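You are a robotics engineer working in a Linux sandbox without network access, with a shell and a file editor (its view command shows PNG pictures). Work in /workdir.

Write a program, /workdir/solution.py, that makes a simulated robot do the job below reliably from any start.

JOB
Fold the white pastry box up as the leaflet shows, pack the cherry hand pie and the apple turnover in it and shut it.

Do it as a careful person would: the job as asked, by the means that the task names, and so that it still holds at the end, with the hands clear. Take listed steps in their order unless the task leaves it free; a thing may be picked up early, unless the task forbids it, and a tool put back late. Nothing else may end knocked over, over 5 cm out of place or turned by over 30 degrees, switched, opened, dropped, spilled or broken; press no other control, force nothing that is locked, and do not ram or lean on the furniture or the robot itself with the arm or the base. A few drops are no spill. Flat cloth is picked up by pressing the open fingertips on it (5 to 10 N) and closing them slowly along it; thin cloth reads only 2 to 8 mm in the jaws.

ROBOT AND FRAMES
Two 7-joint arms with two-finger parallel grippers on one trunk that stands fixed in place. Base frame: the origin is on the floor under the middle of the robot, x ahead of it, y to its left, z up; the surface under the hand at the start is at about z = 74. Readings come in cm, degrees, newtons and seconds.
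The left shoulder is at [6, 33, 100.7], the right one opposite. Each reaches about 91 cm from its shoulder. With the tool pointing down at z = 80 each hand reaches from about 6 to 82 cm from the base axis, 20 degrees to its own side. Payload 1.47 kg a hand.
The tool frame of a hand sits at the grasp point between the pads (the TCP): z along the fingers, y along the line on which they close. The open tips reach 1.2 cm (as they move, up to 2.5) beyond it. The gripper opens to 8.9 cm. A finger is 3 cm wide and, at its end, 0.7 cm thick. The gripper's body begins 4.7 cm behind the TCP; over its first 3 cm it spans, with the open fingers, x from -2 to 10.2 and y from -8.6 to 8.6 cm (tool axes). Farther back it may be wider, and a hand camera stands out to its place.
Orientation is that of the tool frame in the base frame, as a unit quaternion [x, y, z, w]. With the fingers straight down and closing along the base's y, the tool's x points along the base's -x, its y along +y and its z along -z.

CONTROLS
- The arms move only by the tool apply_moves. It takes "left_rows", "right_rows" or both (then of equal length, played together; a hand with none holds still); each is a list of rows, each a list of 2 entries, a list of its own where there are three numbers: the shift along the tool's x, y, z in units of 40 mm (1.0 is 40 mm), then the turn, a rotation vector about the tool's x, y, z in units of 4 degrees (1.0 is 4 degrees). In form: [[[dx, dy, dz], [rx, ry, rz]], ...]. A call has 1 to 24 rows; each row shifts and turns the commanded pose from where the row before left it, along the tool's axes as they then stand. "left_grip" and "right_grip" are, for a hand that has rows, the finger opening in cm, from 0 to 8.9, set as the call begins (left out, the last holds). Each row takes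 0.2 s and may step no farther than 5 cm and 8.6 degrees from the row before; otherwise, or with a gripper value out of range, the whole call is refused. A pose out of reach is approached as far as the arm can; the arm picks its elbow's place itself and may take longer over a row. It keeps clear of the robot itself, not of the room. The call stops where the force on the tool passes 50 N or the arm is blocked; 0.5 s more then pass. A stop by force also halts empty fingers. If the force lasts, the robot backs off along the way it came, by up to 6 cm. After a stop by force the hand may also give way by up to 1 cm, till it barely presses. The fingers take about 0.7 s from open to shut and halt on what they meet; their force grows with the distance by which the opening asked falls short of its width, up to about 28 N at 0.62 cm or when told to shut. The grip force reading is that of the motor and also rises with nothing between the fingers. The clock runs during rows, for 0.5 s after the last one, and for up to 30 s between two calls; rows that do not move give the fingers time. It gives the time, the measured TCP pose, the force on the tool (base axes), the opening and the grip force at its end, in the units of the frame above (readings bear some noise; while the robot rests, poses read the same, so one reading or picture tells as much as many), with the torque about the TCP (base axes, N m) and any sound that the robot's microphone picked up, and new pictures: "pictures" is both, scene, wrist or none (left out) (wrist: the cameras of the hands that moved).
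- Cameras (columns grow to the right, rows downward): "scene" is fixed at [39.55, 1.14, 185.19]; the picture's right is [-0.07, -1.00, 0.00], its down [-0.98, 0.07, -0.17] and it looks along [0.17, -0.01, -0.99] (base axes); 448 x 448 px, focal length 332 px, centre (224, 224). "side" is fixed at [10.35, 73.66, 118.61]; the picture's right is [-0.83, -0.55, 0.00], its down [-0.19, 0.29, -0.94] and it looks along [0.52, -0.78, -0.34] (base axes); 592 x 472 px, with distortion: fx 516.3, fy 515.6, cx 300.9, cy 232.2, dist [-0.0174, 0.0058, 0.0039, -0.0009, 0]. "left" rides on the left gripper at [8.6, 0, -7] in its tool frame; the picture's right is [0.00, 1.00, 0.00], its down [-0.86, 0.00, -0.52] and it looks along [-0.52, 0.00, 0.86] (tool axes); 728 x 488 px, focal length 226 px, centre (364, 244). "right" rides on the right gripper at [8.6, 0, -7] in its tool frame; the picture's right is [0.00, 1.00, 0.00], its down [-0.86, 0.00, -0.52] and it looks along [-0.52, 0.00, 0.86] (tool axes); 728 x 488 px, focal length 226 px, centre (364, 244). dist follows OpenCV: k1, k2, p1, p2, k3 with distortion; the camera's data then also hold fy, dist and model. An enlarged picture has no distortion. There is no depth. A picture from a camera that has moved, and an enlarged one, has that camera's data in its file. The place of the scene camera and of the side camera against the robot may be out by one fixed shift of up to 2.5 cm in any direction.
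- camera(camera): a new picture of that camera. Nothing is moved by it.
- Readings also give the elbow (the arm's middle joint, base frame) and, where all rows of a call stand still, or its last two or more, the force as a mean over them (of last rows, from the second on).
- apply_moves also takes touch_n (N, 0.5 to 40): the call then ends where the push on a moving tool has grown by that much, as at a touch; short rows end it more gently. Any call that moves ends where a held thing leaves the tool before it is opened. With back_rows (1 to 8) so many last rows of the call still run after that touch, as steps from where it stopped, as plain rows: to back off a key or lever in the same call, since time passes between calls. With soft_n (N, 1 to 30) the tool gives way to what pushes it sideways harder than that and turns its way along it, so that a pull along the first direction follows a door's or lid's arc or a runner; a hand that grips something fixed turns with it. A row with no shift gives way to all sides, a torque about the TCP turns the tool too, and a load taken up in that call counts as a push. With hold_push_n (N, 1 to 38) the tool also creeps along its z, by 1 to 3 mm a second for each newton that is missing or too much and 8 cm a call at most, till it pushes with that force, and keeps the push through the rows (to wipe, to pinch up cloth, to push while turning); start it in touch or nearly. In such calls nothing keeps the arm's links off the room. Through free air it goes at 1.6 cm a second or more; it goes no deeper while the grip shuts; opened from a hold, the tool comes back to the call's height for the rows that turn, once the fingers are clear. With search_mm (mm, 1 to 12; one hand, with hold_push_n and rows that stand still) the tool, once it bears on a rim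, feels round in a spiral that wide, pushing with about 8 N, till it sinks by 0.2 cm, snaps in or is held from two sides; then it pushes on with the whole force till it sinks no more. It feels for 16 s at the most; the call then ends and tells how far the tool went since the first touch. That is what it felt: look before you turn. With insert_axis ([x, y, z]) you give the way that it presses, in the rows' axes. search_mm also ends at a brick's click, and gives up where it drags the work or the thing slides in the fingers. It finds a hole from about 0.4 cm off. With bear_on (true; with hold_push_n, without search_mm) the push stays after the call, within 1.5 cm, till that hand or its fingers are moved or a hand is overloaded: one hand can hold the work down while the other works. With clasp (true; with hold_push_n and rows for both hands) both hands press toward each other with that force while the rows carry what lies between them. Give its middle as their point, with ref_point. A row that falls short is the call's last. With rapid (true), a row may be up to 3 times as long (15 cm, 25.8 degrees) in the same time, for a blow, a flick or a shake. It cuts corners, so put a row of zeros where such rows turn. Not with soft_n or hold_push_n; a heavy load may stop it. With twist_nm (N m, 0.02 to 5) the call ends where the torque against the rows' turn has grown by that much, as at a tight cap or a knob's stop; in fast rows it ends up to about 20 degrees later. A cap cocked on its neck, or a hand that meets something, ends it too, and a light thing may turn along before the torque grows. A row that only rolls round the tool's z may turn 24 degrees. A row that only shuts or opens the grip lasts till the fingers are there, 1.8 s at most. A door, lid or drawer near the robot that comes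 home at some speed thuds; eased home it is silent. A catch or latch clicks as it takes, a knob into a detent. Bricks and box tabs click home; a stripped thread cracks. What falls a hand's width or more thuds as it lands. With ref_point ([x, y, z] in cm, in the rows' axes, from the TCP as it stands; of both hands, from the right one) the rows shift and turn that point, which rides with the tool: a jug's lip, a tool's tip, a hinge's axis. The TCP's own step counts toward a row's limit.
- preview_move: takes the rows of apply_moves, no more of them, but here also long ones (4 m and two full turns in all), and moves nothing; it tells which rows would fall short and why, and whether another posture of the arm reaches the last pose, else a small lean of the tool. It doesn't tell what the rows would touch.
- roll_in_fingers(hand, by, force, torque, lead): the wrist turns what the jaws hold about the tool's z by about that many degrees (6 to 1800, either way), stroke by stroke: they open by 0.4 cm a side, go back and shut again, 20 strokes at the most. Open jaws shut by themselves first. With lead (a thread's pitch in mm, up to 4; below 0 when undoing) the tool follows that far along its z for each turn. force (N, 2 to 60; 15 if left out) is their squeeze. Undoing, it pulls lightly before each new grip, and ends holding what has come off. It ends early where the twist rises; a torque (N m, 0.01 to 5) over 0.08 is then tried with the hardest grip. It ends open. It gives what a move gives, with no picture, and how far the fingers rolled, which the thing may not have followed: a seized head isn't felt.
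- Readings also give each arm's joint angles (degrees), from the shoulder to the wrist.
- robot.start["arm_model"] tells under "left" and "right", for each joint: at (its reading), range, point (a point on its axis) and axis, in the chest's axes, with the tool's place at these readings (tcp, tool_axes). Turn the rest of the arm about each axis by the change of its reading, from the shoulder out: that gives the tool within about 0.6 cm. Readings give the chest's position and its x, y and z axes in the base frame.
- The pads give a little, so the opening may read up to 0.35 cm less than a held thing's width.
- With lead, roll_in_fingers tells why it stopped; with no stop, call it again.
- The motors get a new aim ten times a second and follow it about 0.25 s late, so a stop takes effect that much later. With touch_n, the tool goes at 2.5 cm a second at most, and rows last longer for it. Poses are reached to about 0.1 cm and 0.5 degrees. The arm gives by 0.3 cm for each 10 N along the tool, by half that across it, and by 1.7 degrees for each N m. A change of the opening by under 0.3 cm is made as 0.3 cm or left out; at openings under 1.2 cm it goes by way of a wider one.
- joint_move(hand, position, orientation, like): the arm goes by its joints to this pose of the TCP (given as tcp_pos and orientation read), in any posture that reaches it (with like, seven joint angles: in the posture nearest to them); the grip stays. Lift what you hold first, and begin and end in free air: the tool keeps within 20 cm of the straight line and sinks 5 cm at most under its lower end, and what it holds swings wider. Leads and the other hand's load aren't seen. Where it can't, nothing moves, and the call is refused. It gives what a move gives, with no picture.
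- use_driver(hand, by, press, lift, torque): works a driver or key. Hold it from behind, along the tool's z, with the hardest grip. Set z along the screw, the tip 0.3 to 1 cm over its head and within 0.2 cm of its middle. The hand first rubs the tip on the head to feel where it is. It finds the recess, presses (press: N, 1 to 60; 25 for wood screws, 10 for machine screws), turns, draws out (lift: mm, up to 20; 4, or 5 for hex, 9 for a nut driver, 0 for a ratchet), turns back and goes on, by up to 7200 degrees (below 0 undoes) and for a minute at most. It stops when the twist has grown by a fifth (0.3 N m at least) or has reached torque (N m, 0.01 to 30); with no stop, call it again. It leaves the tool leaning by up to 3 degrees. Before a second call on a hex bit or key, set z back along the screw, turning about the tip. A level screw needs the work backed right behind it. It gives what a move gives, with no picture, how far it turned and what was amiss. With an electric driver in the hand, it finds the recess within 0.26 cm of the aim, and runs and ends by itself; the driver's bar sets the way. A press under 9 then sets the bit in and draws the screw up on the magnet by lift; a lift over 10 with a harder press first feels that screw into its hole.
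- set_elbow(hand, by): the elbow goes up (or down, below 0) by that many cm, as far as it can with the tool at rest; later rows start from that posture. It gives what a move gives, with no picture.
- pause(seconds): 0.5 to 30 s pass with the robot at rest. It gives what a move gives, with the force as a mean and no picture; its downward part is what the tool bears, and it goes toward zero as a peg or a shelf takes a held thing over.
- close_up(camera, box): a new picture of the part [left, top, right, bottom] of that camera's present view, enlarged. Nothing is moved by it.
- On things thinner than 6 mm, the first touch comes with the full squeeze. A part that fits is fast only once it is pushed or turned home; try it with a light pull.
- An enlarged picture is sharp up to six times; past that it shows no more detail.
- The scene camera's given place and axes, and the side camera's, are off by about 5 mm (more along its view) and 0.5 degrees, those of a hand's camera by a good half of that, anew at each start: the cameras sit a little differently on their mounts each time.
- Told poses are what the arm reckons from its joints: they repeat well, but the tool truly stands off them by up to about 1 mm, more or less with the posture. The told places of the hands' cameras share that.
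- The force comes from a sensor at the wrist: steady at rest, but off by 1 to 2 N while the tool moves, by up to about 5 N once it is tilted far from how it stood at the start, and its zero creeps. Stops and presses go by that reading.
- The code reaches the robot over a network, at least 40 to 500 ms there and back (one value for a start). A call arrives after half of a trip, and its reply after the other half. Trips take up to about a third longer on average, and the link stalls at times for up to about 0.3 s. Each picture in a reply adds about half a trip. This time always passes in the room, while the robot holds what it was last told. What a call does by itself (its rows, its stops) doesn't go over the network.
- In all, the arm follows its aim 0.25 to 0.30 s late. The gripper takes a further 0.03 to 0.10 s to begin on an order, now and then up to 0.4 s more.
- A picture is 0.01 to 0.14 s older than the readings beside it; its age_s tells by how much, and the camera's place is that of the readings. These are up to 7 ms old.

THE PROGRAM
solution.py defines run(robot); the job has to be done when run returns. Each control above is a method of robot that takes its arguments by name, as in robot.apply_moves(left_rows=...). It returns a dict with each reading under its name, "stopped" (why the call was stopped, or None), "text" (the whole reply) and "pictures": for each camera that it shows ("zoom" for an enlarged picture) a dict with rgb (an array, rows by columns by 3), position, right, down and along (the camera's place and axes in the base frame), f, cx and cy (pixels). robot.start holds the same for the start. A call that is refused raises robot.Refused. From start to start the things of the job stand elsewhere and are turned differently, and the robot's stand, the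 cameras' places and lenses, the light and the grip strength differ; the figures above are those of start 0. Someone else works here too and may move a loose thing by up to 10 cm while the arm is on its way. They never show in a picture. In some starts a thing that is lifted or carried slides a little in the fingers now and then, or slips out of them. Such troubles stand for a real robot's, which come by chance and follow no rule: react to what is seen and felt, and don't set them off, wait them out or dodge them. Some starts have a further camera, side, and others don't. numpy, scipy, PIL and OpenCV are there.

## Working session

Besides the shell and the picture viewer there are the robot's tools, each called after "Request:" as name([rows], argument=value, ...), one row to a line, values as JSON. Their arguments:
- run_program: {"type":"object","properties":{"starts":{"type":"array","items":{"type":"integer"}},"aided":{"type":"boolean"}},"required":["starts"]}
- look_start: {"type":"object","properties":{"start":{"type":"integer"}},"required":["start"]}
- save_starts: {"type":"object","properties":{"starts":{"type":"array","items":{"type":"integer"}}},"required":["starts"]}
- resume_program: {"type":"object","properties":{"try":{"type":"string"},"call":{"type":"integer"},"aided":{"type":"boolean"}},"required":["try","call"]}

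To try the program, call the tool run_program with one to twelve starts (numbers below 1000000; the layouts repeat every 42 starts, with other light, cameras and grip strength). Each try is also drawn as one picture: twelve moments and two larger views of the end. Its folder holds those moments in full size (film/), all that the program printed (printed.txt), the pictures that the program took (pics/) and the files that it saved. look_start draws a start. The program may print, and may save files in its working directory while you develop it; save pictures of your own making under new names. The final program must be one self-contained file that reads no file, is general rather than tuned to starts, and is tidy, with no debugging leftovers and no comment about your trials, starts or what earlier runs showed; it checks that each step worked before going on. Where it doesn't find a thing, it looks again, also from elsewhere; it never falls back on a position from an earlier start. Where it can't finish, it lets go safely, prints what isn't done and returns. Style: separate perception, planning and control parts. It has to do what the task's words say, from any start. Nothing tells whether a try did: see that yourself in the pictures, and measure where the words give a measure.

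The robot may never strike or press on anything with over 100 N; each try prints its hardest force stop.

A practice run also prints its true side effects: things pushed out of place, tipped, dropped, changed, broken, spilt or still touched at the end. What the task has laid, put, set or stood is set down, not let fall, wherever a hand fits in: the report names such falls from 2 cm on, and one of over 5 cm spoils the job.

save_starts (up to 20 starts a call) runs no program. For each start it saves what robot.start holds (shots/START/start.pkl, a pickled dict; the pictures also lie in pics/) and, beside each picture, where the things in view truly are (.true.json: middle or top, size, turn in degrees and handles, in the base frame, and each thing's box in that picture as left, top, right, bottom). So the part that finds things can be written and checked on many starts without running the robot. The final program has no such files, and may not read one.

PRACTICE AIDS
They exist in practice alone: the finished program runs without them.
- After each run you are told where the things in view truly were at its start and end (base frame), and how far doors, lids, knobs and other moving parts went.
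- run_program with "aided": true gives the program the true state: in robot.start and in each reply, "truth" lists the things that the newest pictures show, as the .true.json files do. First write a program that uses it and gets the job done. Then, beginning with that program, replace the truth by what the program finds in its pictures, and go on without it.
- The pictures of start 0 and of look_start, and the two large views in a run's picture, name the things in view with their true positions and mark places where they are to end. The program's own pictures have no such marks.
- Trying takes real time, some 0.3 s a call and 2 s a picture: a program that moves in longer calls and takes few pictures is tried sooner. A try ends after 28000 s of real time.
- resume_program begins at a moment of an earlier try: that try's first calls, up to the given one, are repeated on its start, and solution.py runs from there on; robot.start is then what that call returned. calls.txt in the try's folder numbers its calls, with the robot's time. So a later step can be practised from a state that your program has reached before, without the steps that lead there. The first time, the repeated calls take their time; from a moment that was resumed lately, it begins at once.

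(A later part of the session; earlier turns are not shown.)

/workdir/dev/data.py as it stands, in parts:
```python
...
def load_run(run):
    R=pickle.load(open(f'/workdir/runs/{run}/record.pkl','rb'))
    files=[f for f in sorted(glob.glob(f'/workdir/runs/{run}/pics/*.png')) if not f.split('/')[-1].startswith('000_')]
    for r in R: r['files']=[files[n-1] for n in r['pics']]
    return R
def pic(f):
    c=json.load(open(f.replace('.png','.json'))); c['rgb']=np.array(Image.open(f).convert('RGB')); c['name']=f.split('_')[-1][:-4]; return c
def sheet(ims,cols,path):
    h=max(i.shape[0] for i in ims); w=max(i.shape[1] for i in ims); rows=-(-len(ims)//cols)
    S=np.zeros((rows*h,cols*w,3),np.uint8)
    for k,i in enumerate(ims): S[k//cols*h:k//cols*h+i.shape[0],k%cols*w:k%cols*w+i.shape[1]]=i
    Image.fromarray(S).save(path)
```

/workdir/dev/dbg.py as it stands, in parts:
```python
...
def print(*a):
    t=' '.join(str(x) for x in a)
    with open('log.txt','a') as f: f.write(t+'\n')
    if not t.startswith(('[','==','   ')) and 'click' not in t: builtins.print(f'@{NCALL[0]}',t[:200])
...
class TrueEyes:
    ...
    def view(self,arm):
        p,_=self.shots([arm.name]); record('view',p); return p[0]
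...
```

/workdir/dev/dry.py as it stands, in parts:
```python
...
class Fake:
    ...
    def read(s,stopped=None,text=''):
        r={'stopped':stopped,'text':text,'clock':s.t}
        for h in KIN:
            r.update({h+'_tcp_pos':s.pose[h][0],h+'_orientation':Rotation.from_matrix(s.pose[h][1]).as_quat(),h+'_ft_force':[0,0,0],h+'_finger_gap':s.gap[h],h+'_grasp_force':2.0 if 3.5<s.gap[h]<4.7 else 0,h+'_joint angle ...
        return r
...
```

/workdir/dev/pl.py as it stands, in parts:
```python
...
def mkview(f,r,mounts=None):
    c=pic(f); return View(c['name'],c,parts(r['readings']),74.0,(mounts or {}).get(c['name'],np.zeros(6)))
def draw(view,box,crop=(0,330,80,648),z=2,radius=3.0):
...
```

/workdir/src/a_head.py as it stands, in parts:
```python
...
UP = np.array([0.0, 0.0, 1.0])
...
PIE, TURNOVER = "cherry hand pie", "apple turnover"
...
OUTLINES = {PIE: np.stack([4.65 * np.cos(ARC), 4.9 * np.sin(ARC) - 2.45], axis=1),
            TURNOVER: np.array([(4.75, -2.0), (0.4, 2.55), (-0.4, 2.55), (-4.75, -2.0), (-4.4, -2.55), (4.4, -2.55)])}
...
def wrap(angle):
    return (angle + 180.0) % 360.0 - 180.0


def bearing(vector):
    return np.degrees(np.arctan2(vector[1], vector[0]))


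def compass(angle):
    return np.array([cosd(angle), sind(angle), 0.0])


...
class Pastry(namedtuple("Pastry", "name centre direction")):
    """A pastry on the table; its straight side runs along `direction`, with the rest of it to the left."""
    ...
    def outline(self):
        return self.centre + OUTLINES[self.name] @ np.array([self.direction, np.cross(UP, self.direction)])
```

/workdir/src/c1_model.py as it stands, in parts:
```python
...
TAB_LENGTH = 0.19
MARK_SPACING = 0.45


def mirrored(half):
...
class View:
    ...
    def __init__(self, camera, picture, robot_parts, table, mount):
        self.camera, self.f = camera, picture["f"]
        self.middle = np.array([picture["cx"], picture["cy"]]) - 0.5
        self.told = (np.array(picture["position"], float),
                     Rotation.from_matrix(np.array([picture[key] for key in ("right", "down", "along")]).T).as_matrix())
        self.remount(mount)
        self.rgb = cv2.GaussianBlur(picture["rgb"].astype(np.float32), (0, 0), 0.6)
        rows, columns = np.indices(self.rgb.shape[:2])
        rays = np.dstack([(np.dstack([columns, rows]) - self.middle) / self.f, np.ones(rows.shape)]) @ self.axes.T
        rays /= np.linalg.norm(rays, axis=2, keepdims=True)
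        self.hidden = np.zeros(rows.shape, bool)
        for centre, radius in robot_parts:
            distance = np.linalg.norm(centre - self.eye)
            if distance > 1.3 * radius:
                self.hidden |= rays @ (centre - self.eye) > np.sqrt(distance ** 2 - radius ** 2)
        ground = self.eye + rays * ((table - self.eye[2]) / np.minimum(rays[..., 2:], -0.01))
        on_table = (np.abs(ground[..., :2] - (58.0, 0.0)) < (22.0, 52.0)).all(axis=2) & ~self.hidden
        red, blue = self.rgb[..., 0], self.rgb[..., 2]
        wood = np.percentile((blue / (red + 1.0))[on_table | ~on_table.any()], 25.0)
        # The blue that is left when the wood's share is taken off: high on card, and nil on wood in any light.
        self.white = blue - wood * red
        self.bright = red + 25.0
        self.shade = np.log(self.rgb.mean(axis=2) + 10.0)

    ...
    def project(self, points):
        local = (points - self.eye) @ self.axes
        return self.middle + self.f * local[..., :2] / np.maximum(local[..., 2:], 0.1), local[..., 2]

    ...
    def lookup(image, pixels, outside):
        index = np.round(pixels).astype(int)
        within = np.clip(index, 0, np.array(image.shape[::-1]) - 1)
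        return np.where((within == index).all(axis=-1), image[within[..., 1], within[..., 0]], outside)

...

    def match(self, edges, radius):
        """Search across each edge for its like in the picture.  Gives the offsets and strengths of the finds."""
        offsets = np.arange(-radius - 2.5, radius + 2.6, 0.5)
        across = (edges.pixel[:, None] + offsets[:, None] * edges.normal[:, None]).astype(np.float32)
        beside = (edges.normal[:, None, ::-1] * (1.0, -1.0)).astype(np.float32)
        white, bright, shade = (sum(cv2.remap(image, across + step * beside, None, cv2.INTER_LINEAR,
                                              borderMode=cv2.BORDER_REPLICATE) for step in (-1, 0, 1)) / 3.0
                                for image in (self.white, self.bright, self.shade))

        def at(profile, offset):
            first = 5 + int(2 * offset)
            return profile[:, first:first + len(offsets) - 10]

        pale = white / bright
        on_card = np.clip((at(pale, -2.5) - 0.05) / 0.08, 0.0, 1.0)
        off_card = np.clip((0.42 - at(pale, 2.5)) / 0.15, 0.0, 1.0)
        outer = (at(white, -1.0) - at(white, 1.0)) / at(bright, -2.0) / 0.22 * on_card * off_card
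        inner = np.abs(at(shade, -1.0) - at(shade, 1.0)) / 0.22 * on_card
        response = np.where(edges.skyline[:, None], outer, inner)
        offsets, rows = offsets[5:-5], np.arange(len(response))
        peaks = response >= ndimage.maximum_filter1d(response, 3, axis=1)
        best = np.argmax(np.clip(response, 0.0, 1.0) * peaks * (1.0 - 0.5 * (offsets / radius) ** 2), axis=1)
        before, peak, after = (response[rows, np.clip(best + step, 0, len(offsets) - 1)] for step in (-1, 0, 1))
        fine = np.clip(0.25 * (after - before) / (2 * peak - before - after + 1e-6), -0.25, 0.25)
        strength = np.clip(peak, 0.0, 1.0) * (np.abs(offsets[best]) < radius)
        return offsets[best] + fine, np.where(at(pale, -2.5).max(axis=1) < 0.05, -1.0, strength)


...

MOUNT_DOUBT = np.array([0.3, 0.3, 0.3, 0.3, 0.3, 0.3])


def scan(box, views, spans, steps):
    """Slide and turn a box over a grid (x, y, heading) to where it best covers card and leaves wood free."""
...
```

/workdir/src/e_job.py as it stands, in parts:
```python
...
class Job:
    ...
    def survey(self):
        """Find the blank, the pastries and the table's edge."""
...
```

```bash
cd /workdir && cat dev/dbg.py dev/aided.py dev/res.py dev/pl.py dev/data.py dev/t3.py dev/t4.py dev/show.py; cat dev/mk.sh; ls runs | tail -20
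```

```text
# ---------------- development aids ----------------
import pickle, time, builtins
def print(*a):
    t=' '.join(str(x) for x in a)
    with open('log.txt','a') as f: f.write(t+'\n')
    if not t.startswith(('[','==','   ')) and 'click' not in t: builtins.print(f'@{NCALL[0]}',t[:200])
np.set_printoptions(precision=1, suppress=True, linewidth=200)
SHORT={'near side':'NS','far side':'FS','near front ear':'NFE','far front ear':'FFE','near back ear':'NBE','far back ear':'FBE','front wall':'FW','rim':'WT','inner wall':'IW','back wall':'BW','lid':'LID','flap':'FL','near wing':'NW','far wing':'FWG'}
TRACE=[0]; QQ=[0]; TRUTH={}; FRESH=set(); NCALL=[0]; RECORD=[]; NPIC=[0]; JOB=[None]; STATES={}
def _note(rep):
    if rep.get('truth'): FRESH.clear()
    for t in rep.get('truth',[]) or []:
        k=t['name'].replace('white pastry box ',''); TRUTH[k]=t; FRESH.add(k)
_call=Body.call
def _dcall(self,control,**a):
    NCALL[0]+=1
    if TRACE[0]>1 and control=='apply_moves': a['pictures']='scene'
    if control=='joint_move': q0=self.readings[a['hand']+'_joint angles']; t0=self.readings['clock']
    rep=_call(self,control,**a); _note(rep)
    if TRACE[0]>1 and control=='apply_moves': NPIC[0]+=len(rep['pictures'])
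    if TRACE[0] and control=='apply_moves' and JOB[0].box:
        b=JOB[0].box; t=''
        for arm in self.arms:
            if arm.name+'_rows' in a: t+=f" {'F' if arm is JOB[0].front else 'R'} tip {b.local(arm.tip)} f {arm.force@b.axes} gap {arm.gap:.2f}/{arm.squeeze:.1f} n={len(a[arm.name+'_rows'])}"+(f" q {np.round(arm.reading('joint angles')).astype(int)}" if QQ[0] else '')
        if TRACE[0]>1: tb=true_box(); t+=' | '+show(tb,LAST[1]); LAST[1]=tb
        print(f"   {NCALL[0]}{t} {(rep['stopped'] or '')[:60]}")
    if control=='joint_move':
        print(f"[{NCALL[0]}] joint_move {a['hand']} {np.round(q0).astype(int)} -> {np.round(rep[a['hand']+'_joint angles']).astype(int)} dt {rep['clock']-t0:.1f} {rep['stopped'] or ''}")
    if control=='camera':
        NPIC[0]+=1; rep['pictures'][a['camera']]['n']=NPIC[0]
    for line in rep.get('text','').split('\n'):
        if any(w in line for w in ('thud','heard','out of reach')): print('  !!',NCALL[0],line[:150].replace('approached as far as the arm can',''))
    return rep
Body.call=_dcall
def truth_name(crease,sense):
    n={'rim':'wall top','flap':'lid flap'}.get(crease,crease).replace('wing','lid wing')
    return n.replace('near','left' if sense>0 else 'right').replace('far','right' if sense>0 else 'left')
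def true_box(prior=None,fresh=None):
    t=TRUTH['white pastry box']; b=Box([*t['centre'][:2],74.0],t['yaw']+90,prior and prior.angles)
    for c in CREASES:
        k=truth_name(c,b.sense)
        if k in (fresh if fresh is not None else TRUTH) and 'now' in TRUTH[k]: b.angles[c]=TRUTH[k]['now']
    return b
def show(b,ref=None):
    return f"({b.origin[0]:.1f},{b.origin[1]:.1f},{b.heading:.0f}) "+' '.join(f"{SHORT[c]}={b.angles[c]:.0f}" for c in CREASES if abs(b.angles[c]-(ref.angles[c] if ref else 0))>2.5)
def true_pastry(name):
    t=TRUTH[name]; return Pastry(name,np.array([*t['centre'][:2],74.0]),compass(t['yaw']))
def record(kind,pics,**more):
    RECORD.append(dict(kind=kind,call=NCALL[0],pics=[p['n'] for p in pics],truth={k:dict(v) for k,v in TRUTH.items()},readings={k:v for k,v in JOB[0].body.readings.items() if k not in('pictures','truth','text','arm_model')},**more))
    pickle.dump(RECORD,open('record.pkl','wb'))
def plain(b): return (b.origin.tolist(),b.heading,dict(b.angles))
LAST=[None,None]
class TrueEyes:
    def __init__(self,body): self.body=body
    def shots(self,cams):
        fresh=set(); pics=[]
        for c in cams: pics.append(self.body.picture(c)); fresh|=FRESH
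        return pics,fresh
    def view(self,arm):
        p,_=self.shots([arm.name]); record('view',p); return p[0]
    def survey(self,table):
        p,f=self.shots(['left','right','scene']); record('survey',p)
        return true_box(),{n:true_pastry(n) for n in (PIE,TURNOVER) if n in TRUTH}
    def pastries(self,table): return self.survey(table)[1]
    def calibrate(self,box,views): return true_box()
    def measure(self,box,arms):
        p,f=self.shots([a.name for a in arms]); b=true_box(box,f); record('measure',p,expected=plain(box),fresh=f)
        print(f"[{NCALL[0]}] {self.body.readings['clock']:.0f}s {show(b,LAST[0])}"); LAST[0]=b; return b
    def search(self,box): return None
    def pastry(self,name,arm,near):
        p,f=self.shots([arm.name]); record('pastry',p,name=name); return true_pastry(name) if name in f else None
def dev_run(robot,first=0,last=99,state=None,eyes=None):
    global Eyes
    if eyes: Eyes=eyes
    _note(robot.start); job=JOB[0]=Job(robot)
    if state:
        job.box=Box(*state['box']); job.edge=state['edge']; job.front,job.rear=job.body.arms[::-job.box.sense]
        job.stations=plan_stations(job.edge,job.table,job.box.sense); job.holder=state['holder'] and getattr(job.body,state['holder'])
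        job.pastries={n:Pastry(n,*map(np.array,p)) for n,p in state['pastries'].items()}; NCALL[0]=state['call']
        if state.get('mounts'): job.eyes.mounts={k:np.array(v) for k,v in state['mounts'].items()}
    for i,(name,step) in list(enumerate(job.steps+[('end',None)]))[first:last+2]:
        if job.box:
            STATES[i]=dict(call=NCALL[0],box=plain(job.box),edge=job.edge,holder=job.holder and job.holder.name,pastries={n:(p.centre.tolist(),p.direction.tolist()) for n,p in job.pastries.items()},mounts={k:v.tolist() for k,v in getattr(job.eyes,'mounts',{}).items()})
            pickle.dump(STATES,open('states.pkl','wb'))
        if i>last or step is None: break
        print(f"== {i} {name} @{NCALL[0]}"+(f" edge {job.edge:.1f} table {job.table:.2f}" if i==1 else ''))
        try: step()
        except Trouble as t:
            job.let_go(); print('STOPPED',t); return
    print('DONE')
def run(robot): dev_run(robot,eyes=TrueEyes)
#!/usr/bin/env python3
"""dev/res.py TRY STEP [LAST] [eyes]: build a solution.py that resumes at a step"""
import os,sys,pickle,subprocess
t,step=sys.argv[1],int(sys.argv[2]); last=int(sys.argv[3]) if len(sys.argv)>3 else 99
eyes=sys.argv[4] if len(sys.argv)>4 else 'TrueEyes'
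st=pickle.load(open(f'/workdir/runs/{t}/states.pkl','rb'))[step]
def clean(x):
    if isinstance(x,dict): return {k:clean(v) for k,v in x.items()}
    if isinstance(x,(list,tuple)): return [clean(v) for v in x]
    if hasattr(x,'item'): return x.item()
    return x
open('/workdir/dev/_res.py','w').write(f"QQ[0]={int(os.environ.get('QQ',0))}; TRACE[0]={int(os.environ.get('TRACE',0))}\ndef run(robot): dev_run(robot,{step},{last},{clean(st)!r},{eyes})\n")
subprocess.run(['/workdir/dev/mk.sh','dev/_res.py']); print('resume',t,'call',st['call'])
"""load the sources for offline work"""
import sys,glob; sys.path.insert(0,'/workdir/dev')
from data import *
exec(''.join(open(f).read() for f in sorted(glob.glob('/workdir/src/*.py'))))
np.set_printoptions(precision=2, suppress=True, linewidth=200)
SHORT={'near side':'NS','far side':'FS','near front ear':'NFE','far front ear':'FFE','near back ear':'NBE','far back ear':'FBE','front wall':'FW','rim':'WT','inner wall':'IW','back wall':'BW','lid':'LID','flap':'FL','near wing':'NW','far wing':'FWG'}
def truth_name(crease,sense):
    n={'rim':'wall top','flap':'lid flap'}.get(crease,crease).replace('wing','lid wing')
    return n.replace('near','left' if sense>0 else 'right').replace('far','right' if sense>0 else 'left')
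def true_box(T):
    t=T['white pastry box']; b=Box([*t['centre'][:2],74.0],t['yaw']+90)
    for c in CREASES:
        k=truth_name(c,b.sense)
        if k in T and 'now' in T[k]: b.angles[c]=T[k]['now']
    return b
def parts(readings):
    out=[]
    for h,side in (('left',1),('right',-1)):
        b=type('B',(),{'readings':readings})(); out+=Arm(b,h,side).bulk()
    return out
def mkview(f,r,mounts=None):
    c=pic(f); return View(c['name'],c,parts(r['readings']),74.0,(mounts or {}).get(c['name'],np.zeros(6)))
def draw(view,box,crop=(0,330,80,648),z=2,radius=3.0):
    im=cv2.resize(view.rgb.clip(0,255).astype(np.uint8),None,fx=z,fy=z,interpolation=cv2.INTER_CUBIC)
    h=cv2.resize(view.hidden.astype(np.uint8),None,fx=z,fy=z); im[cv2.morphologyEx(h,cv2.MORPH_GRADIENT,np.ones((2,2),np.uint8))>0]=(255,0,255)
    if box is not None:
        e=Card(box).edges(view)
        if len(e.mark):
            o,s=view.match(e,radius)
            for p,k,st in zip(e.pixel,e.skyline,s):
                col=((0,200,0) if k else (0,0,255)) if st>0.3 else ((255,0,0) if k else (0,220,220))
                cv2.circle(im,tuple(np.round(((p+0.5)*z-0.5)*8).astype(int)),10,col,-1,cv2.LINE_AA,3)
    return np.ascontiguousarray(im[crop[0]*z:crop[1]*z,crop[2]*z:crop[3]*z])
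import pickle,glob,json,numpy as np
from PIL import Image
def load_run(run):
    R=pickle.load(open(f'/workdir/runs/{run}/record.pkl','rb'))
    files=[f for f in sorted(glob.glob(f'/workdir/runs/{run}/pics/*.png')) if not f.split('/')[-1].startswith('000_')]
    for r in R: r['files']=[files[n-1] for n in r['pics']]
    return R
def pic(f):
    c=json.load(open(f.replace('.png','.json'))); c['rgb']=np.array(Image.open(f).convert('RGB')); c['name']=f.split('_')[-1][:-4]; return c
def sheet(ims,cols,path):
    h=max(i.shape[0] for i in ims); w=max(i.shape[1] for i in ims); rows=-(-len(ims)//cols)
    S=np.zeros((rows*h,cols*w,3),np.uint8)
    for k,i in enumerate(ims): S[k//cols*h:k//cols*h+i.shape[0],k%cols*w:k%cols*w+i.shape[1]]=i
    Image.fromarray(S).save(path)
exec(open('/workdir/dev/pl.py').read())
import time,os
from multiprocessing import Pool
def one(run):
    R=load_run(run); V=[r for r in R if r['kind']=='view']
    views=[mkview(r['files'][0],r) for r in V]
    b=true_box(V[0]['truth']); mounts={'left':np.zeros(6),'right':np.zeros(6)}
    if not os.environ.get('NOCAL'): refine(b,state_of(b),np.r_[2,2,4,[0.01]*14],views,(12,9,6,4,3,3,2,2),mounts)
    out=[]; prev=dict.fromkeys(CREASES,0.0); mine=dict(prev)
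    for r in R:
        if r['kind']!='measure': continue
        views=[mkview(f,r,mounts) for f in r['files']]; ex=Box(*r['expected']); loose=[c for c in CREASES if abs(ex.angles[c]-prev[c])>1e-6]
        tb=true_box(r['truth'])
        prev={c:(tb.angles[c] if truth_name(c,tb.sense) in r['fresh'] else ex.angles[c]) for c in CREASES}
        for c in CREASES:
            if c not in loose: ex.angles[c]=mine[c]
        t=time.time(); f=fit_box(ex,loose,views); t=time.time()-t; mine=dict(f.angles)
        fresh=[truth_name(c,tb.sense) in r['fresh'] for c in CREASES]
        out.append(dict(run=run,call=r['call'],err=np.r_[tb.local(f.origin)[:2],wrap(f.heading-tb.heading)],ang=state_of(f)[3:],true=state_of(tb)[3:],fresh=fresh,loose=loose,q=judge(f,views),t=t,cams=''.join(v.camera[0] for v in views),state=state_of(f),mounts=mounts))
    return out
if __name__=='__main__':
    runs=sys.argv[1:] or [f'041_start{s}' for s in (0,2,7,9,10,18)]
    with Pool(6) as p: O=p.map(one,runs)
    pickle.dump(O,open('/tmp/t3.pkl','wb'))
    for o in O:
        E=np.array([x['err'] for x in o]); print(o[0]['run'],'mean',E.mean(0),'std',E.std(0),'max',np.abs(E).max(0),'q min',min(x['q'][1] for x in o).round(2),'t max',round(max(x['t'] for x in o),1))
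        for x in o:
            bad=[f"{SHORT[c]}{'*' if c in x['loose'] else ''}={a:.0f}/{t:.0f}" for c,a,t,fr in zip(CREASES,x['ang'],x['true'],x['fresh']) if fr and abs(a-t)>(10 if c in('rim','inner wall') else 3.5)]
            if bad or np.abs(x['err'][:2]).max()>0.3 or x['q'][1]<0.7: print('   ',x['call'],x['cams'],x['err'],f"q {x['q'][1]:.2f}",*bad)
exec(open('/workdir/dev/pl.py').read())
ims=[];ims2=[]
def top(v,img,c,half,res,z):
    xs=np.arange(half,-half,-res); X,Y=np.meshgrid(xs,xs,indexing='ij')
    P=np.dstack([c[0]+X,c[1]+Y,np.full_like(X,z)]); px,_=v.project(P)
    return cv2.remap(img,px.astype(np.float32),None,cv2.INTER_LINEAR)
big=[]
for s in (0,2,7,9,10,18):
    R=load_run(f'041_start{s}'); m=pickle.load(open(f'runs/041_start{s}/mounts.pkl','rb')); n=0
    for r in R:
        if r['kind']=='pastry': jobs=[(r['files'][0],r['name'])]
        elif r['kind']=='survey':
            jobs=[(r['files'][0],PIE),(r['files'][1],TURNOVER)]
            if s in (2,9,18):
                for f in r['files']:
                    v=mkview(f,r,m); im=top(v,v.rgb,(62,0),70,0.3,74.7)[100:380]; p=top(v,(v.white/v.bright).astype(np.float32),(62,0),70,0.3,74.7)[100:380]
                    big.append(im.clip(0,255).astype(np.uint8) if s==2 else np.dstack([np.clip(-p*1200+60,0,255)]*3).astype(np.uint8))
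        else: continue
        for f,name in jobs:
            if n>=(6 if s in(0,2,7) else 2): break
            n+=1
            v=mkview(f,r,m); t=r['truth'][name]; p=top(v,(v.white/v.bright).astype(np.float32),t['centre'],8,0.092,74.7)
            ims2.append(np.dstack([np.clip(-p*1200+60,0,255)]*3).astype(np.uint8))
sheet(ims2,8,'/tmp/a.png'); sheet(big,3,'/tmp/b.png')
a,b=[np.array(Image.open(f'/tmp/{k}.png')) for k in 'ab']; w=min(a.shape[1],b.shape[1]); Image.fromarray(np.vstack([a[:,:w],b[:,:w]])).save('pics/past.png')
exec(open('/workdir/dev/pl.py').read())
O=pickle.load(open('/tmp/t3.pkl','rb')); ims=[]
for a in sys.argv[1:]:
    s,call,k=(a.split(':')+['0'])[:3]; x=[x for o in O for x in o if x['run'].endswith('start'+s) and x['call']==int(call)][0]
    r=[r for r in load_run(x['run']) if r['call']==x['call']][0]; v=mkview(r['files'][int(k)],r,x['mounts']); b=box_from(x['state'],74.0)
    c=int(v.project(b.at(0,0,2))[0][0]); lo=min(max(c-170,0),728-340)
    im=draw(v,b,(30,290,lo,lo+340),z=2); cv2.putText(im,a,(5,20),0,0.6,(255,0,0),2); ims.append(im)
sheet(ims,2,'pics/show.png')
#!/bin/bash
cd /workdir; cat src/*.py dev/dbg.py "$@" > solution.py; python3 -m py_compile solution.py
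035_start18
035_start4
036_start4
037_start4
038_start4
039_start4
040_start4
041_start0
041_start10
041_start18
041_start2
041_start7
041_start9
042_start10
043_start10
044_start18
045_start9
046_start9
047_start9
048_start9
```

```bash
cd /workdir && python3 - <<'E'
exec(open('/workdir/dev/pl.py').read())
ims=[]
for s in (2,9,18):
    R=load_run(f'041_start{s}')
    r=[r for r in R if r['kind']=='survey'][0]
    for f in r['files']:
        im=pic(f)['rgb']; 
        if im.shape[1]==448: im=cv2.resize(im,(488,488))
        ims.append(im)
sheet(ims,3,'/tmp/a.png')
im=Image.open('/tmp/a.png'); im=im.crop((0,0,728*2+488,im.size[1])); im.resize((im.size[0]*3//4,im.size[1]*3//4)).save('pics/survey.png')
E
ls shots/0 shots/0/pics; cat shots/0/pics/*scene.true.json | head -c 2500
```

```text
shots/0:
pics
start.pkl

shots/0/pics:
000_left.json
000_left.png
000_left.true.json
000_right.json
000_right.png
000_right.true.json
000_scene.json
000_scene.png
000_scene.true.json
000_side.json
000_side.png
000_side.true.json
{"time_s": 0.0, "things": [{"name": "white pastry box", "centre": [57.7, -13.8, 74.1], "size": [18.2, 17.9, 0.2], "yaw": 58.0, "tilt": 0, "foot_top_z": [74.0, 74.2], "box": [229, 189, 299, 258]}, {"name": "cherry hand pie", "centre": [71.8, 32.7, 75.0], "size": [9.3, 4.9, 2.0], "yaw": -139.0, "tilt": 0, "foot_top_z": [74.0, 76.0], "box": [116, 185, 138, 207]}, {"name": "white pastry box inside", "top": [57.6, -13.7, 74.2], "size": [15.6, 14.6], "yaw": 58.0}, {"name": "apple turnover", "centre": [54.7, -45.5, 75.0], "size": [9.5, 5.1, 2.0], "yaw": 65.0, "tilt": 0, "foot_top_z": [74.0, 76.0], "box": [346, 213, 373, 232]}, {"name": "white pastry box right lid wing", "centre": [43.6, 7.8, 74.1], "handles": [[43.5, 10.0, 74.1]], "moves": "turns", "axis": [0.85, -0.53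, 0.0], "pivot": [42.8, 5.8, 74.1], "now": 0.0, "shut_open": [90.0, 0.0], "box": [197, 248, 222, 289]}, {"name": "white pastry box right back ear", "centre": [54.1, 2.4, 74.1], "handles": [[52.0, 3.2, 74.1]], "moves": "turns", "axis": [0.53, 0.85, 0.0], "pivot": [56.6, 0.9, 74.1], "now": 0.0, "shut_open": [90.0, 0.0], "box": [211, 226, 229, 247]}, {"name": "white pastry box lid", "centre": [38.2, -1.6, 74.1], "moves": "turns", "axis": [0.53, 0.85, 0.0], "pivot": [45.5, -6.2, 74.1], "now": -0.0, "shut_open": [90.0, 0.0], "box": [201, 248, 269, 319]}, {"name": "white pastry box back wall", "centre": [47.8, -7.6, 74.1], "moves": "turns", "axis": [0.53, 0.85, 0.0], "pivot": [50.1, -9.0, 74.1], "now": 0.0, "shut_open": [90.0, 0.0], "box": [222, 234, 277, 272]}, {"name": "white pastry box lid flap", "centre": [29.0, 4.1, 74.1], "handles": [[27.6, 4.9, 74.1]], "moves": "turns", "axis": [0.53, 0.85, 0.0], "pivot": [30.9, 2.9, 74.1], "now": -0.0, "shut_open": [90.0, 0.0], "box": [197, 295, 245, 329]}, {"name": "white pastry box right side", "centre": [64.0, -3.7, 74.1], "moves": "turns", "axis": [0.85, -0.53, 0.0], "pivot": [62.5, -6.0, 74.1], "now": -0.0, "shut_open": [90.0, 0.0], "box": [216, 183, 252, 233]}, {"name": "white pastry box left back ear", "centre": [41.7, -17.6, 74.1], "handles": [[40.4, -15.5, 74.1]], "moves": "turns", "axis": [0.53, 0.85, 0.0], "pivot": [44.1, -19.2, 74.1], "now": 0.0, "shut_open": [90.0, 0.0], "box": [271, 258, 292, 279]}, {"name": "white pastry box left lid wing", "centre": [32.1, -10.7, 74.1], "handles": [[30.1, -11.5, 74.1]], "moves": "turns", "axis": [-0.85, 0.53, 0.0], "pivot": [33.6, -9.1, 74.1], "now": 0.0, "shut_open": [90.0, 0.0], "box": [247, 273, 274, 319]}, {"na
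```

View /workdir/pics/survey.png

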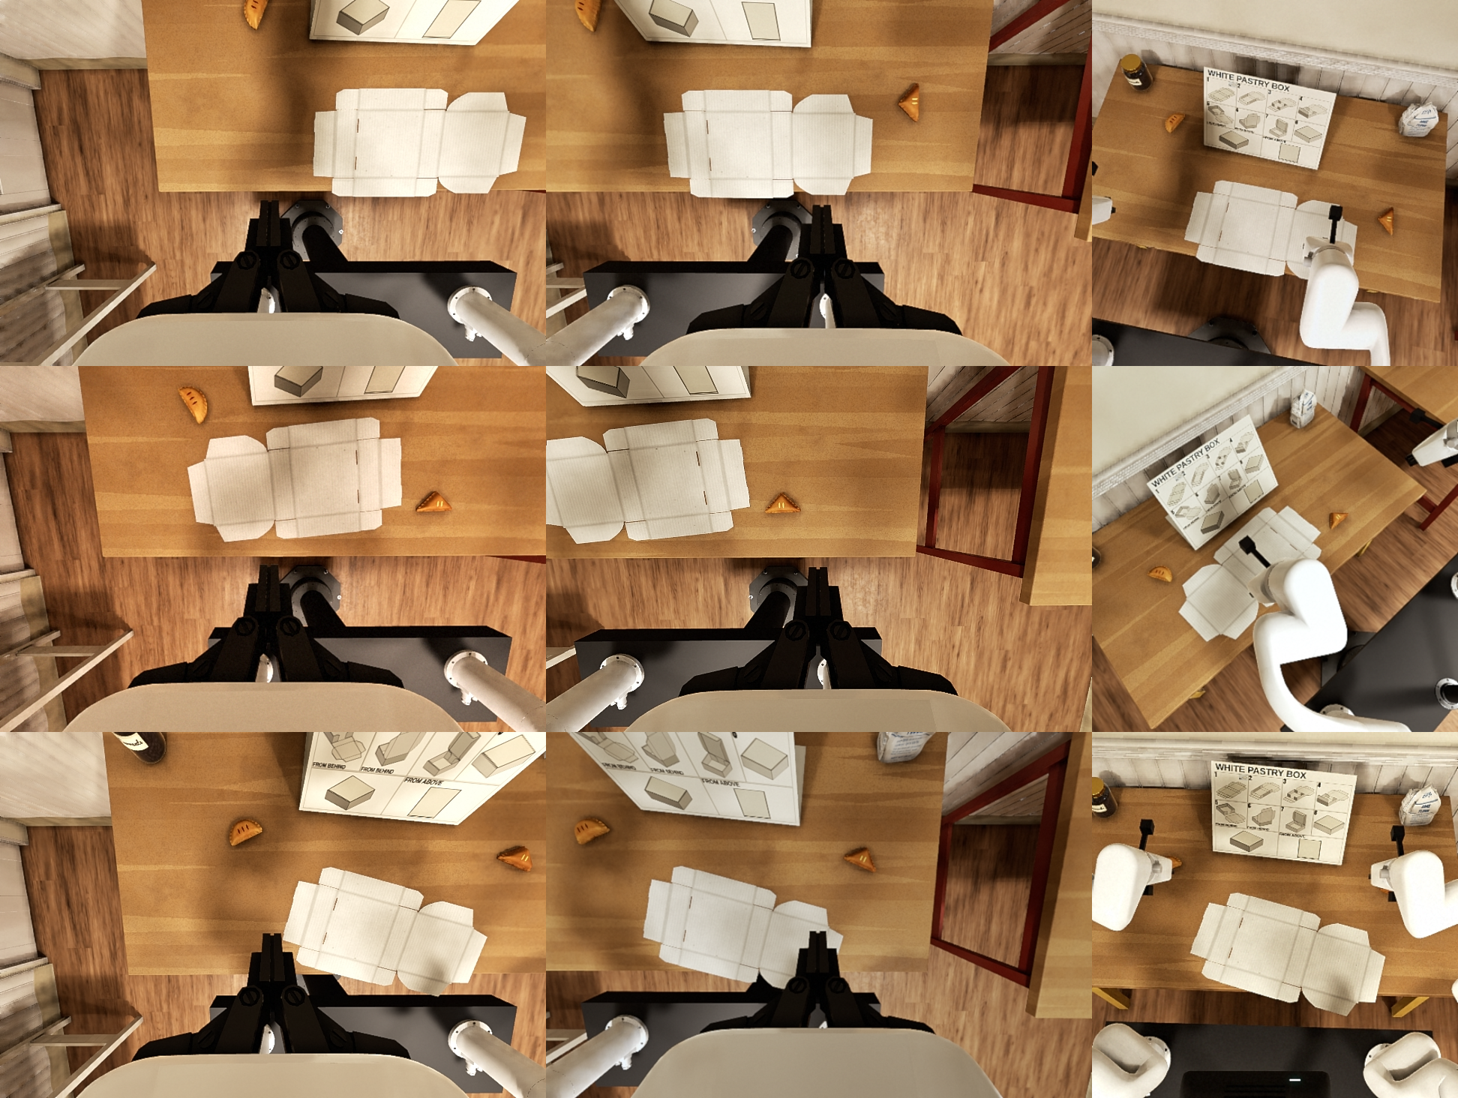

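```bash
cd /workdir && cat > dev/t5.py <<'E'
exec(open('/workdir/dev/pl.py').read())
import matplotlib; matplotlib.use('Agg'); import matplotlib.pyplot as plt
def tp(T,name): t=T[name]; return Pastry(name,np.array([*t['centre'][:2],74.0]),compass(t['yaw']))
fig,ax=plt.subplots(4,6,figsize=(18,11))
for k,s in enumerate((0,2,7,9,10,18)):
    R=load_run(f'041_start{s}'); m=pickle.load(open(f'runs/041_start{s}/mounts.pkl','rb'))
    r=[r for r in R if r['kind']=='survey'][0]
    for j in (0,1):
        v=mkview(r['files'][j],r,m)
        X,Y=np.meshgrid(np.arange(44,84,0.3),np.arange(-58,58,0.3)); P=np.dstack([X,Y,X*0+74]).reshape(-1,3)
        px,_=v.project(P); ok=~v.lookup(v.hidden,px,True); c=v.rgb[np.round(px[ok,1]).astype(int),np.round(px[ok,0]).astype(int)]
        c=c[c[:,2]/c[:,0]<0.62]
        for row,ch in ((j,2),(2+j,1)):
            ax[row,k].plot(c[::3,0],c[::3,ch]/c[::3,0],',',color='gray')
            for name,col in ((PIE,'r'),(TURNOVER,'b')):
                p=tp(r['truth'],name); o=p.centre+0.8*(p.outline-p.centre)+UP; q,_=v.project(o); M=np.zeros(v.hidden.shape,np.uint8); cv2.fillConvexPoly(M,np.round(q).astype(np.int32),1)
                d=v.rgb[M>0]; ax[row,k].plot(d[:,0],d[:,ch]/d[:,0],'.',color=col,ms=1.5)
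            ax[row,k].set_xlim(40,256); ax[row,k].set_ylim(*((0,0.6) if ch==2 else (0.35,0.85)))
plt.tight_layout(); plt.savefig('pics/col.png',dpi=80)
E
python3 dev/t5.py
```

```text
Traceback (most recent call last):
  File "/workdir/dev/t5.py", line 2, in <module>
    import matplotlib; matplotlib.use('Agg'); import matplotlib.pyplot as plt
    ^^^^^^^^^^^^^^^^^
ModuleNotFoundError: No module named 'matplotlib'
```

View /workdir/pics/col.png

```text
The path /workdir/pics/col.png does not exist. Please provide a valid path.
```

```bash
cd /workdir && cat > dev/t5.py <<'E'
exec(open('/workdir/dev/pl.py').read())
def tp(T,name): t=T[name]; return Pastry(name,np.array([*t['centre'][:2],74.0]),compass(t['yaw']))
S=230; plots={}
def put(key,x,y,lo,hi,col):
    im=plots.setdefault(key,np.full((S,S,3),255,np.uint8)); im[0]=im[:,0]=0
    i=np.clip(((hi-y)/(hi-lo)*S).astype(int),0,S-1); j=np.clip((x/256*S).astype(int),0,S-1); im[i,j]=col
for k,s in enumerate((0,2,7,9,10,18)):
    R=load_run(f'041_start{s}'); m=pickle.load(open(f'runs/041_start{s}/mounts.pkl','rb'))
    r=[r for r in R if r['kind']=='survey'][0]
    for j in (0,1):
        v=mkview(r['files'][j],r,m)
        X,Y=np.meshgrid(np.arange(44,84,0.3),np.arange(-58,58,0.3)); P=np.dstack([X,Y,X*0+74]).reshape(-1,3)
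        px,_=v.project(P); ok=~v.lookup(v.hidden,px,True); c=v.rgb[np.round(px[ok,1]).astype(int),np.round(px[ok,0]).astype(int)]
        c=c[c[:,2]/c[:,0]<0.62]
        for row,ch in ((j,2),(2+j,1)):
            lim=(0,0.6) if ch==2 else (0.3,0.9)
            put((row,k),c[::5,0],c[::5,ch]/c[::5,0],*lim,(150,150,150))
            for name,col in ((PIE,(255,0,0)),(TURNOVER,(0,0,255))):
                p=tp(r['truth'],name); o=p.centre+0.8*(p.outline-p.centre)+UP; q,_=v.project(o); M=np.zeros(v.hidden.shape,np.uint8); cv2.fillConvexPoly(M,np.round(q).astype(np.int32),1)
                d=v.rgb[M>0]; put((row,k),d[:,0],d[:,ch]/d[:,0],*lim,col)
sheet([plots[r,k] for r in range(4) for k in range(6)],6,'pics/col.png')
E
python3 dev/t5.py
```

```text
(no output)
```

View /workdir/pics/col.png

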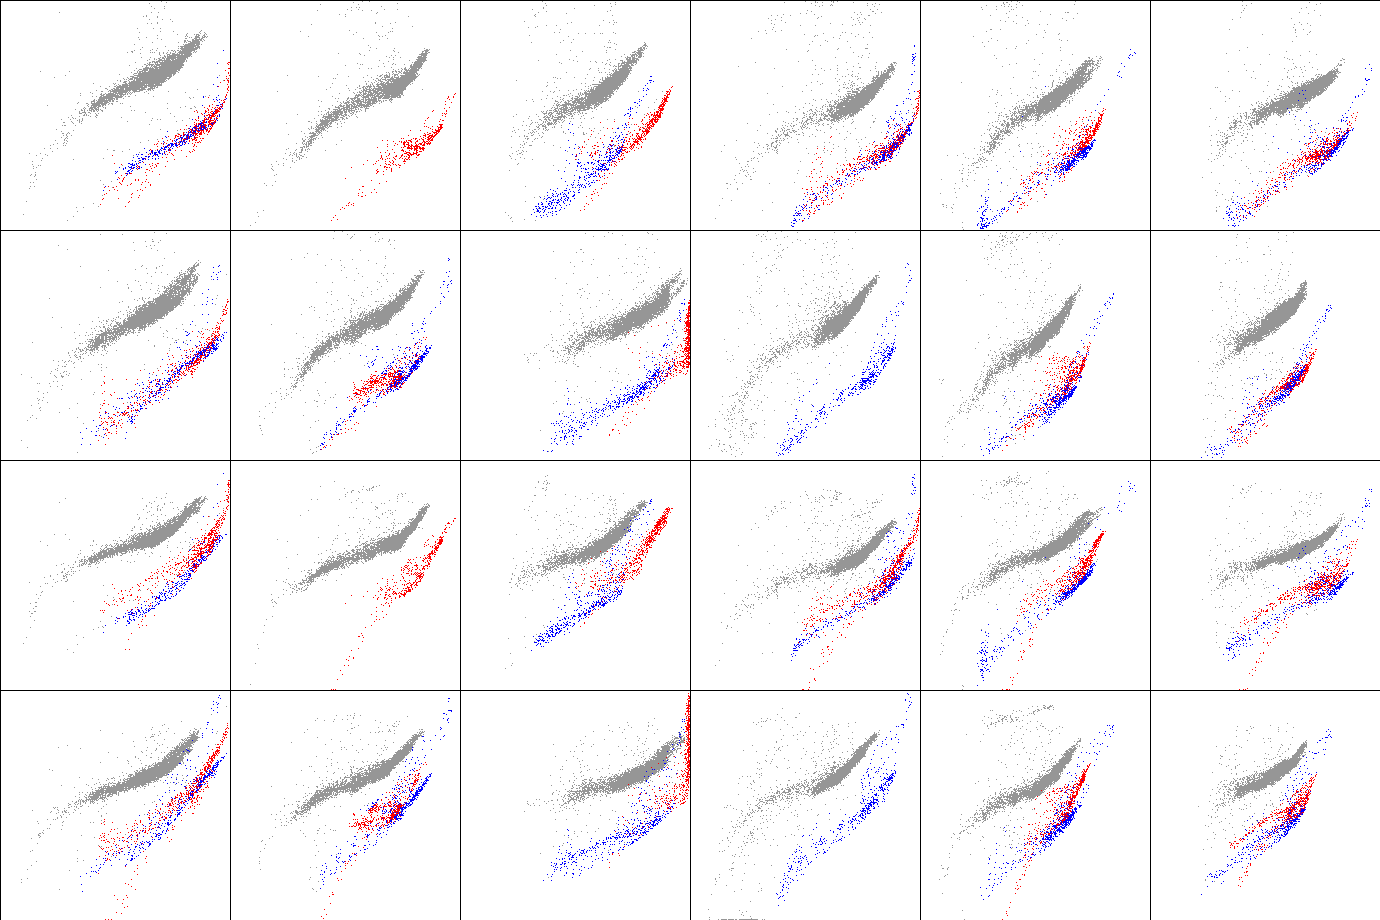

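```bash
cd /workdir && python3 - <<'E'
import re
s=open('src/c1_model.py').read()
s=s.replace('''MOUNT_DOUBT = np.array([0.3, 0.3, 0.3, 0.3, 0.3, 0.3])


''','')
s=s.replace('''MARK_SPACING = 0.45
''','''MARK_SPACING = 0.45
MOUNT_DOUBT = np.full(6, 0.3)
''')
s=s.replace('''        red, blue = self.rgb[..., 0], self.rgb[..., 2]
        wood = np.percentile((blue / (red + 1.0))[on_table | ~on_table.any()], 25.0)
''','''        red, blue = self.rgb[..., 0], self.rgb[..., 2]
        self.wood = on_table & (blue < 0.6 * red) & (red > 70.0)
        if self.wood.sum() < 500:
            self.wood = ~self.hidden
        wood = np.percentile((blue / (red + 1.0))[self.wood], 35.0)
''')
s=s.replace('''    def match(self, edges, radius):''','''    def crust_map(self):
        """From 0 on wood and card to 1 on pastry, which has less green and blue than wood of the same redness."""
        red, green, blue = np.moveaxis(self.rgb, 2, 0)
        lacks = (0.0016 * red - (blue + 4.0) / (red + 1.0), 0.0011 * red - (green + 4.0) / (red + 1.0))
        no_blue, no_green = (lack - np.median(lack[self.wood]) for lack in lacks)
        crust = np.minimum(np.minimum((no_blue - 0.045) / 0.06, (no_green + 0.02) / 0.04), (red - 60.0) / 30.0)
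        return np.clip(np.minimum(crust, (green / (red + 1.0) - 0.25) / 0.1), 0.0, 1.0).astype(np.float32)

    def match(self, edges, radius):''')
open('src/c1_model.py','w').write(s)
E
cat > src/c2_pastry.py <<'E'
def outline_stencil(name, angle, cell):
    """Weights that count a pastry's area and, less and against it, a band round it."""
    half = int(7.0 / cell)
    mask = np.zeros((2 * half + 1,) * 2, np.uint8)
    corners = Pastry(name, np.zeros(3), compass(angle)).outline[:, 1::-1] / cell + half
    cv2.fillConvexPoly(mask, np.round(16.0 * corners).astype(np.int32), 255, cv2.LINE_AA, 4)
    inside = mask.astype(np.float32) / 255.0
    band = (ndimage.distance_transform_edt(mask < 128) * cell < 1.3) - inside
    return inside * cell ** 2, np.clip(band, 0.0, 1.0).astype(np.float32) * cell ** 2


def find_pastries(view, centre, spans, cell):
    """What looks like pastry round a spot on the table: for each such thing, how well each outline fits it."""
    x, y = (np.arange(-span - 7.0, span + 7.0, cell) for span in spans)
    grid = centre + np.stack(np.broadcast_arrays(x[:, None], y, 0.8), axis=-1)
    pixels, depth = view.project(grid)
    seen = ((depth > 1.0) & ~view.lookup(view.hidden, pixels, True)).astype(np.float32)
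    crust = seen * cv2.remap(view.crust_map(), pixels.astype(np.float32), None, cv2.INTER_LINEAR)
    angles = np.arange(0.0, 360.0, 30.0 * cell)
    scores = {}
    for name in OUTLINES:
        stencils = [outline_stencil(name, angle, cell) for angle in angles]
        scores[name] = np.array([cv2.filter2D(crust, -1, 2.0 * inside - band) - cv2.filter2D(0.7 * seen + 0.3, -1, inside)
                                 for inside, band in stencils])
    best = np.max([score.max(axis=0) for score in scores.values()], axis=0)
    finds = []
    for row, column in np.argwhere((best == ndimage.maximum_filter(best, int(8.0 / cell))) & (best > 8.0)):
        near = np.linalg.norm(grid - grid[row, column], axis=2) < 2.5
        fits = {}
        for name, score in scores.items():
            turning, place = np.unravel_index(score[:, near].argmax(), (len(angles), near.sum()))
            fits[name] = (score[:, near].max(), Pastry(name, grid[near][place] - 0.8 * UP, compass(angles[turning])))
        finds.append(fits)
    return finds


E
cat > dev/t6.py <<'E'
exec(open('/workdir/dev/pl.py').read())
import time,os
def tp(T,name): t=T[name]; return Pastry(name,np.array([*t['centre'][:2],74.0]),compass(t['yaw']))
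def report(tag,v,T,centre,spans,cell):
    t=time.time(); F=find_pastries(v,np.array([*centre[:2],74.0]),spans,cell); t=time.time()-t; out=''
    for f in F:
        n=min((n for n in OUTLINES if n in T),key=lambda n:np.linalg.norm(tp(T,n).centre-f[n][1].centre),default=None)
        if n is None or np.linalg.norm(tp(T,n).centre-f[n][1].centre)>4: out+=f" | FALSE {f[PIE][1].centre[:2]} {f[PIE][0]:.0f}/{f[TURNOVER][0]:.0f}"; continue
        o=PIE if n==TURNOVER else TURNOVER; p=tp(T,n); d=f[n][1].centre-p.centre
        out+=f" | {n[:1]} {f[n][0]:.0f}/{f[o][0]:.0f} ({d@p.direction:+.1f},{d@np.cross(UP,p.direction):+.1f},{wrap(bearing(f[n][1].direction)-bearing(p.direction)):+.0f})"
    print(tag,f"{t:.1f}s",out)
if __name__=='__main__':
  for s in (0,2,7,9,10,18):
    R=load_run(f'041_start{s}'); m=pickle.load(open(f'runs/041_start{s}/mounts.pkl','rb'))
    for r in R:
        if r['kind']=='survey':
            for f in r['files']: report(f"{s} survey {f[-9:-4]}",mkview(f,r,m),r['truth'],(62,0),(40,62),0.35)
        if r['kind']=='pastry': report(f"{s} {r['call']} {r['name'][:1]}",mkview(r['files'][0],r,m),r['truth'],r['truth'][r['name']]['centre'],(12,12),0.18)
E
python3 dev/t6.py
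```

```text
0 survey _left 0.7s  | a 20/18 (+0.5,+0.4,-2) | c 32/23 (+0.5,-0.1,-1)
0 survey right 0.7s  | a 24/18 (+0.2,+0.3,-2) | c 29/19 (+0.5,-0.1,-1)
0 survey scene 0.6s  | c 29/20 (+1.2,+0.6,-1)
0 305 c 0.6s  | c 32/21 (+0.1,+0.0,+0)
0 320 c 0.6s  | c 21/20 (-0.1,-0.3,+5)
0 323 a 0.6s  | a 23/17 (-0.1,+0.5,-0)
0 335 a 0.6s  | a 19/12 (-0.1,+0.3,+2) | c 26/21 (-0.2,-0.2,+0)
2 survey _left 0.6s  | c 21/20 (-0.4,-0.0,+0)
2 survey right 0.7s  | a 24/19 (+0.1,+0.3,-3) | c 22/21 (-0.4,-0.0,+0)
2 survey scene 0.7s  | a 23/18 (+0.2,+1.0,-3) | c 32/21 (-0.2,+0.4,+0)
2 304 c 0.6s  | c 31/21 (-0.1,+0.0,-1)
2 311 c 0.6s  | c 30/21 (-0.1,+0.1,+2)
2 324 c 0.6s  | c 25/21 (+0.1,+0.1,+0)
2 327 a 0.6s  | a 22/15 (+0.1,+0.3,+2)
2 340 a 0.6s  | c 26/22 (+0.1,-0.1,+0) | a 16/9 (+0.3,+0.1,+0)
7 survey _left 0.7s  | a 22/17 (-0.1,-0.1,-2) | c 31/22 (-0.2,+0.5,+4)
7 survey right 0.7s  | a 21/15 (-0.2,-0.4,-2) | c 9/11 (-1.6,-0.1,+130)
7 survey scene 0.7s  | a 23/19 (-2.4,+2.0,-2) | c 28/21 (+1.0,-1.9,+4)
7 305 c 0.6s  | c 32/22 (-0.0,+0.1,-2)
7 320 c 0.6s  | c 23/21 (-0.1,+0.1,-3)
7 323 a 0.6s  | a 25/18 (+0.1,-0.1,+0)
7 336 a 0.6s  | a 12/4 (-0.1,-0.1,+1) | c 19/20 (-0.1,+0.3,-3)
9 survey _left 0.6s  | a 22/15 (-0.3,+0.1,+1) | c 28/21 (+0.7,-0.0,-2)
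9 survey right 0.7s  | a 23/16 (+0.1,+0.0,+1)
9 survey scene 0.7s  | a 25/22 (-1.7,+0.5,+1) | c 32/23 (-0.0,+0.0,-2)
9 24 a 0.6s  | a 23/17 (-0.3,+0.1,-2)
9 37 a 0.6s  | a 25/18 (-0.3,-0.1,+0)
9 322 c 0.6s  | c 30/22 (+0.0,-0.1,-1)
9 329 c 0.6s  | c 28/21 (-0.0,-0.1,-2)
9 342 c 0.6s  | c 24/19 (-0.1,+0.1,-0)
9 345 c 0.6s  | c 25/20 (-0.0,-0.1,-0)
9 357 c 0.6s  | c 21/21 (-0.1,+0.1,+2)
9 360 a 0.6s  | a 25/18 (-0.1,+0.1,+0)
9 372 a 0.6s  | c 17/17 (+0.7,+0.5,+2) | a 24/16 (-0.1,+0.1,+1)
9 375 a 0.6s  | c 12/10 (+2.6,-0.5,+175) | a 23/16 (-0.1,+0.1,+1)
9 387 a 0.6s  | a 17/9 (-0.1,+0.3,+0) | c 26/20 (+0.0,+0.1,+2)
10 survey _left 0.7s  | c 27/22 (-0.4,-0.2,+6) | a 21/18 (-0.6,-0.3,+2)
10 survey right 0.7s  | c 31/22 (-0.1,-0.4,-4) | a 24/18 (-0.3,-0.2,+2)
10 survey scene 0.7s  | c 26/22 (-0.6,+0.8,+6) | a 21/16 (-1.2,+0.7,+2)
10 23 c 0.6s  | c 28/22 (-0.1,-0.3,+2)
10 37 c 0.6s  | c 28/21 (-0.3,-0.1,+2)
18 survey _left 0.7s  | a 23/24 (-0.4,-0.4,+4) | c 31/23 (+0.1,-0.4,-1)
18 survey right 0.7s  | a 19/14 (-0.1,-0.3,+4) | c 32/21 (+0.1,-0.4,-1)
18 survey scene 0.7s 
```

```bash
cd /workdir && cat > dev/t7.py <<'E'
exec(open('/workdir/dev/pl.py').read())
ims=[]
for a in sys.argv[1:]:
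    s,call=a.split(':'); run=s if '_' in s else f'041_start{s}'; R=load_run(run); r=[r for r in R if r['call']==int(call)][0]
    v=mkview(r['files'][0],r); im=draw(v,None,(60,300,224,504),z=1); c=(v.crust_map()*255).astype(np.uint8)[60:300,224:504]
    ims+=[im,np.dstack([c]*3)]
sheet(ims,4,'/tmp/a.png'); im=Image.open('/tmp/a.png'); im.resize((im.size[0]*5//4,im.size[1]*5//4)).save('pics/crust.png')
E
python3 dev/t7.py 0:320 0:335 7:336 9:372 9:375 9:387
```

```text
(no output)
```

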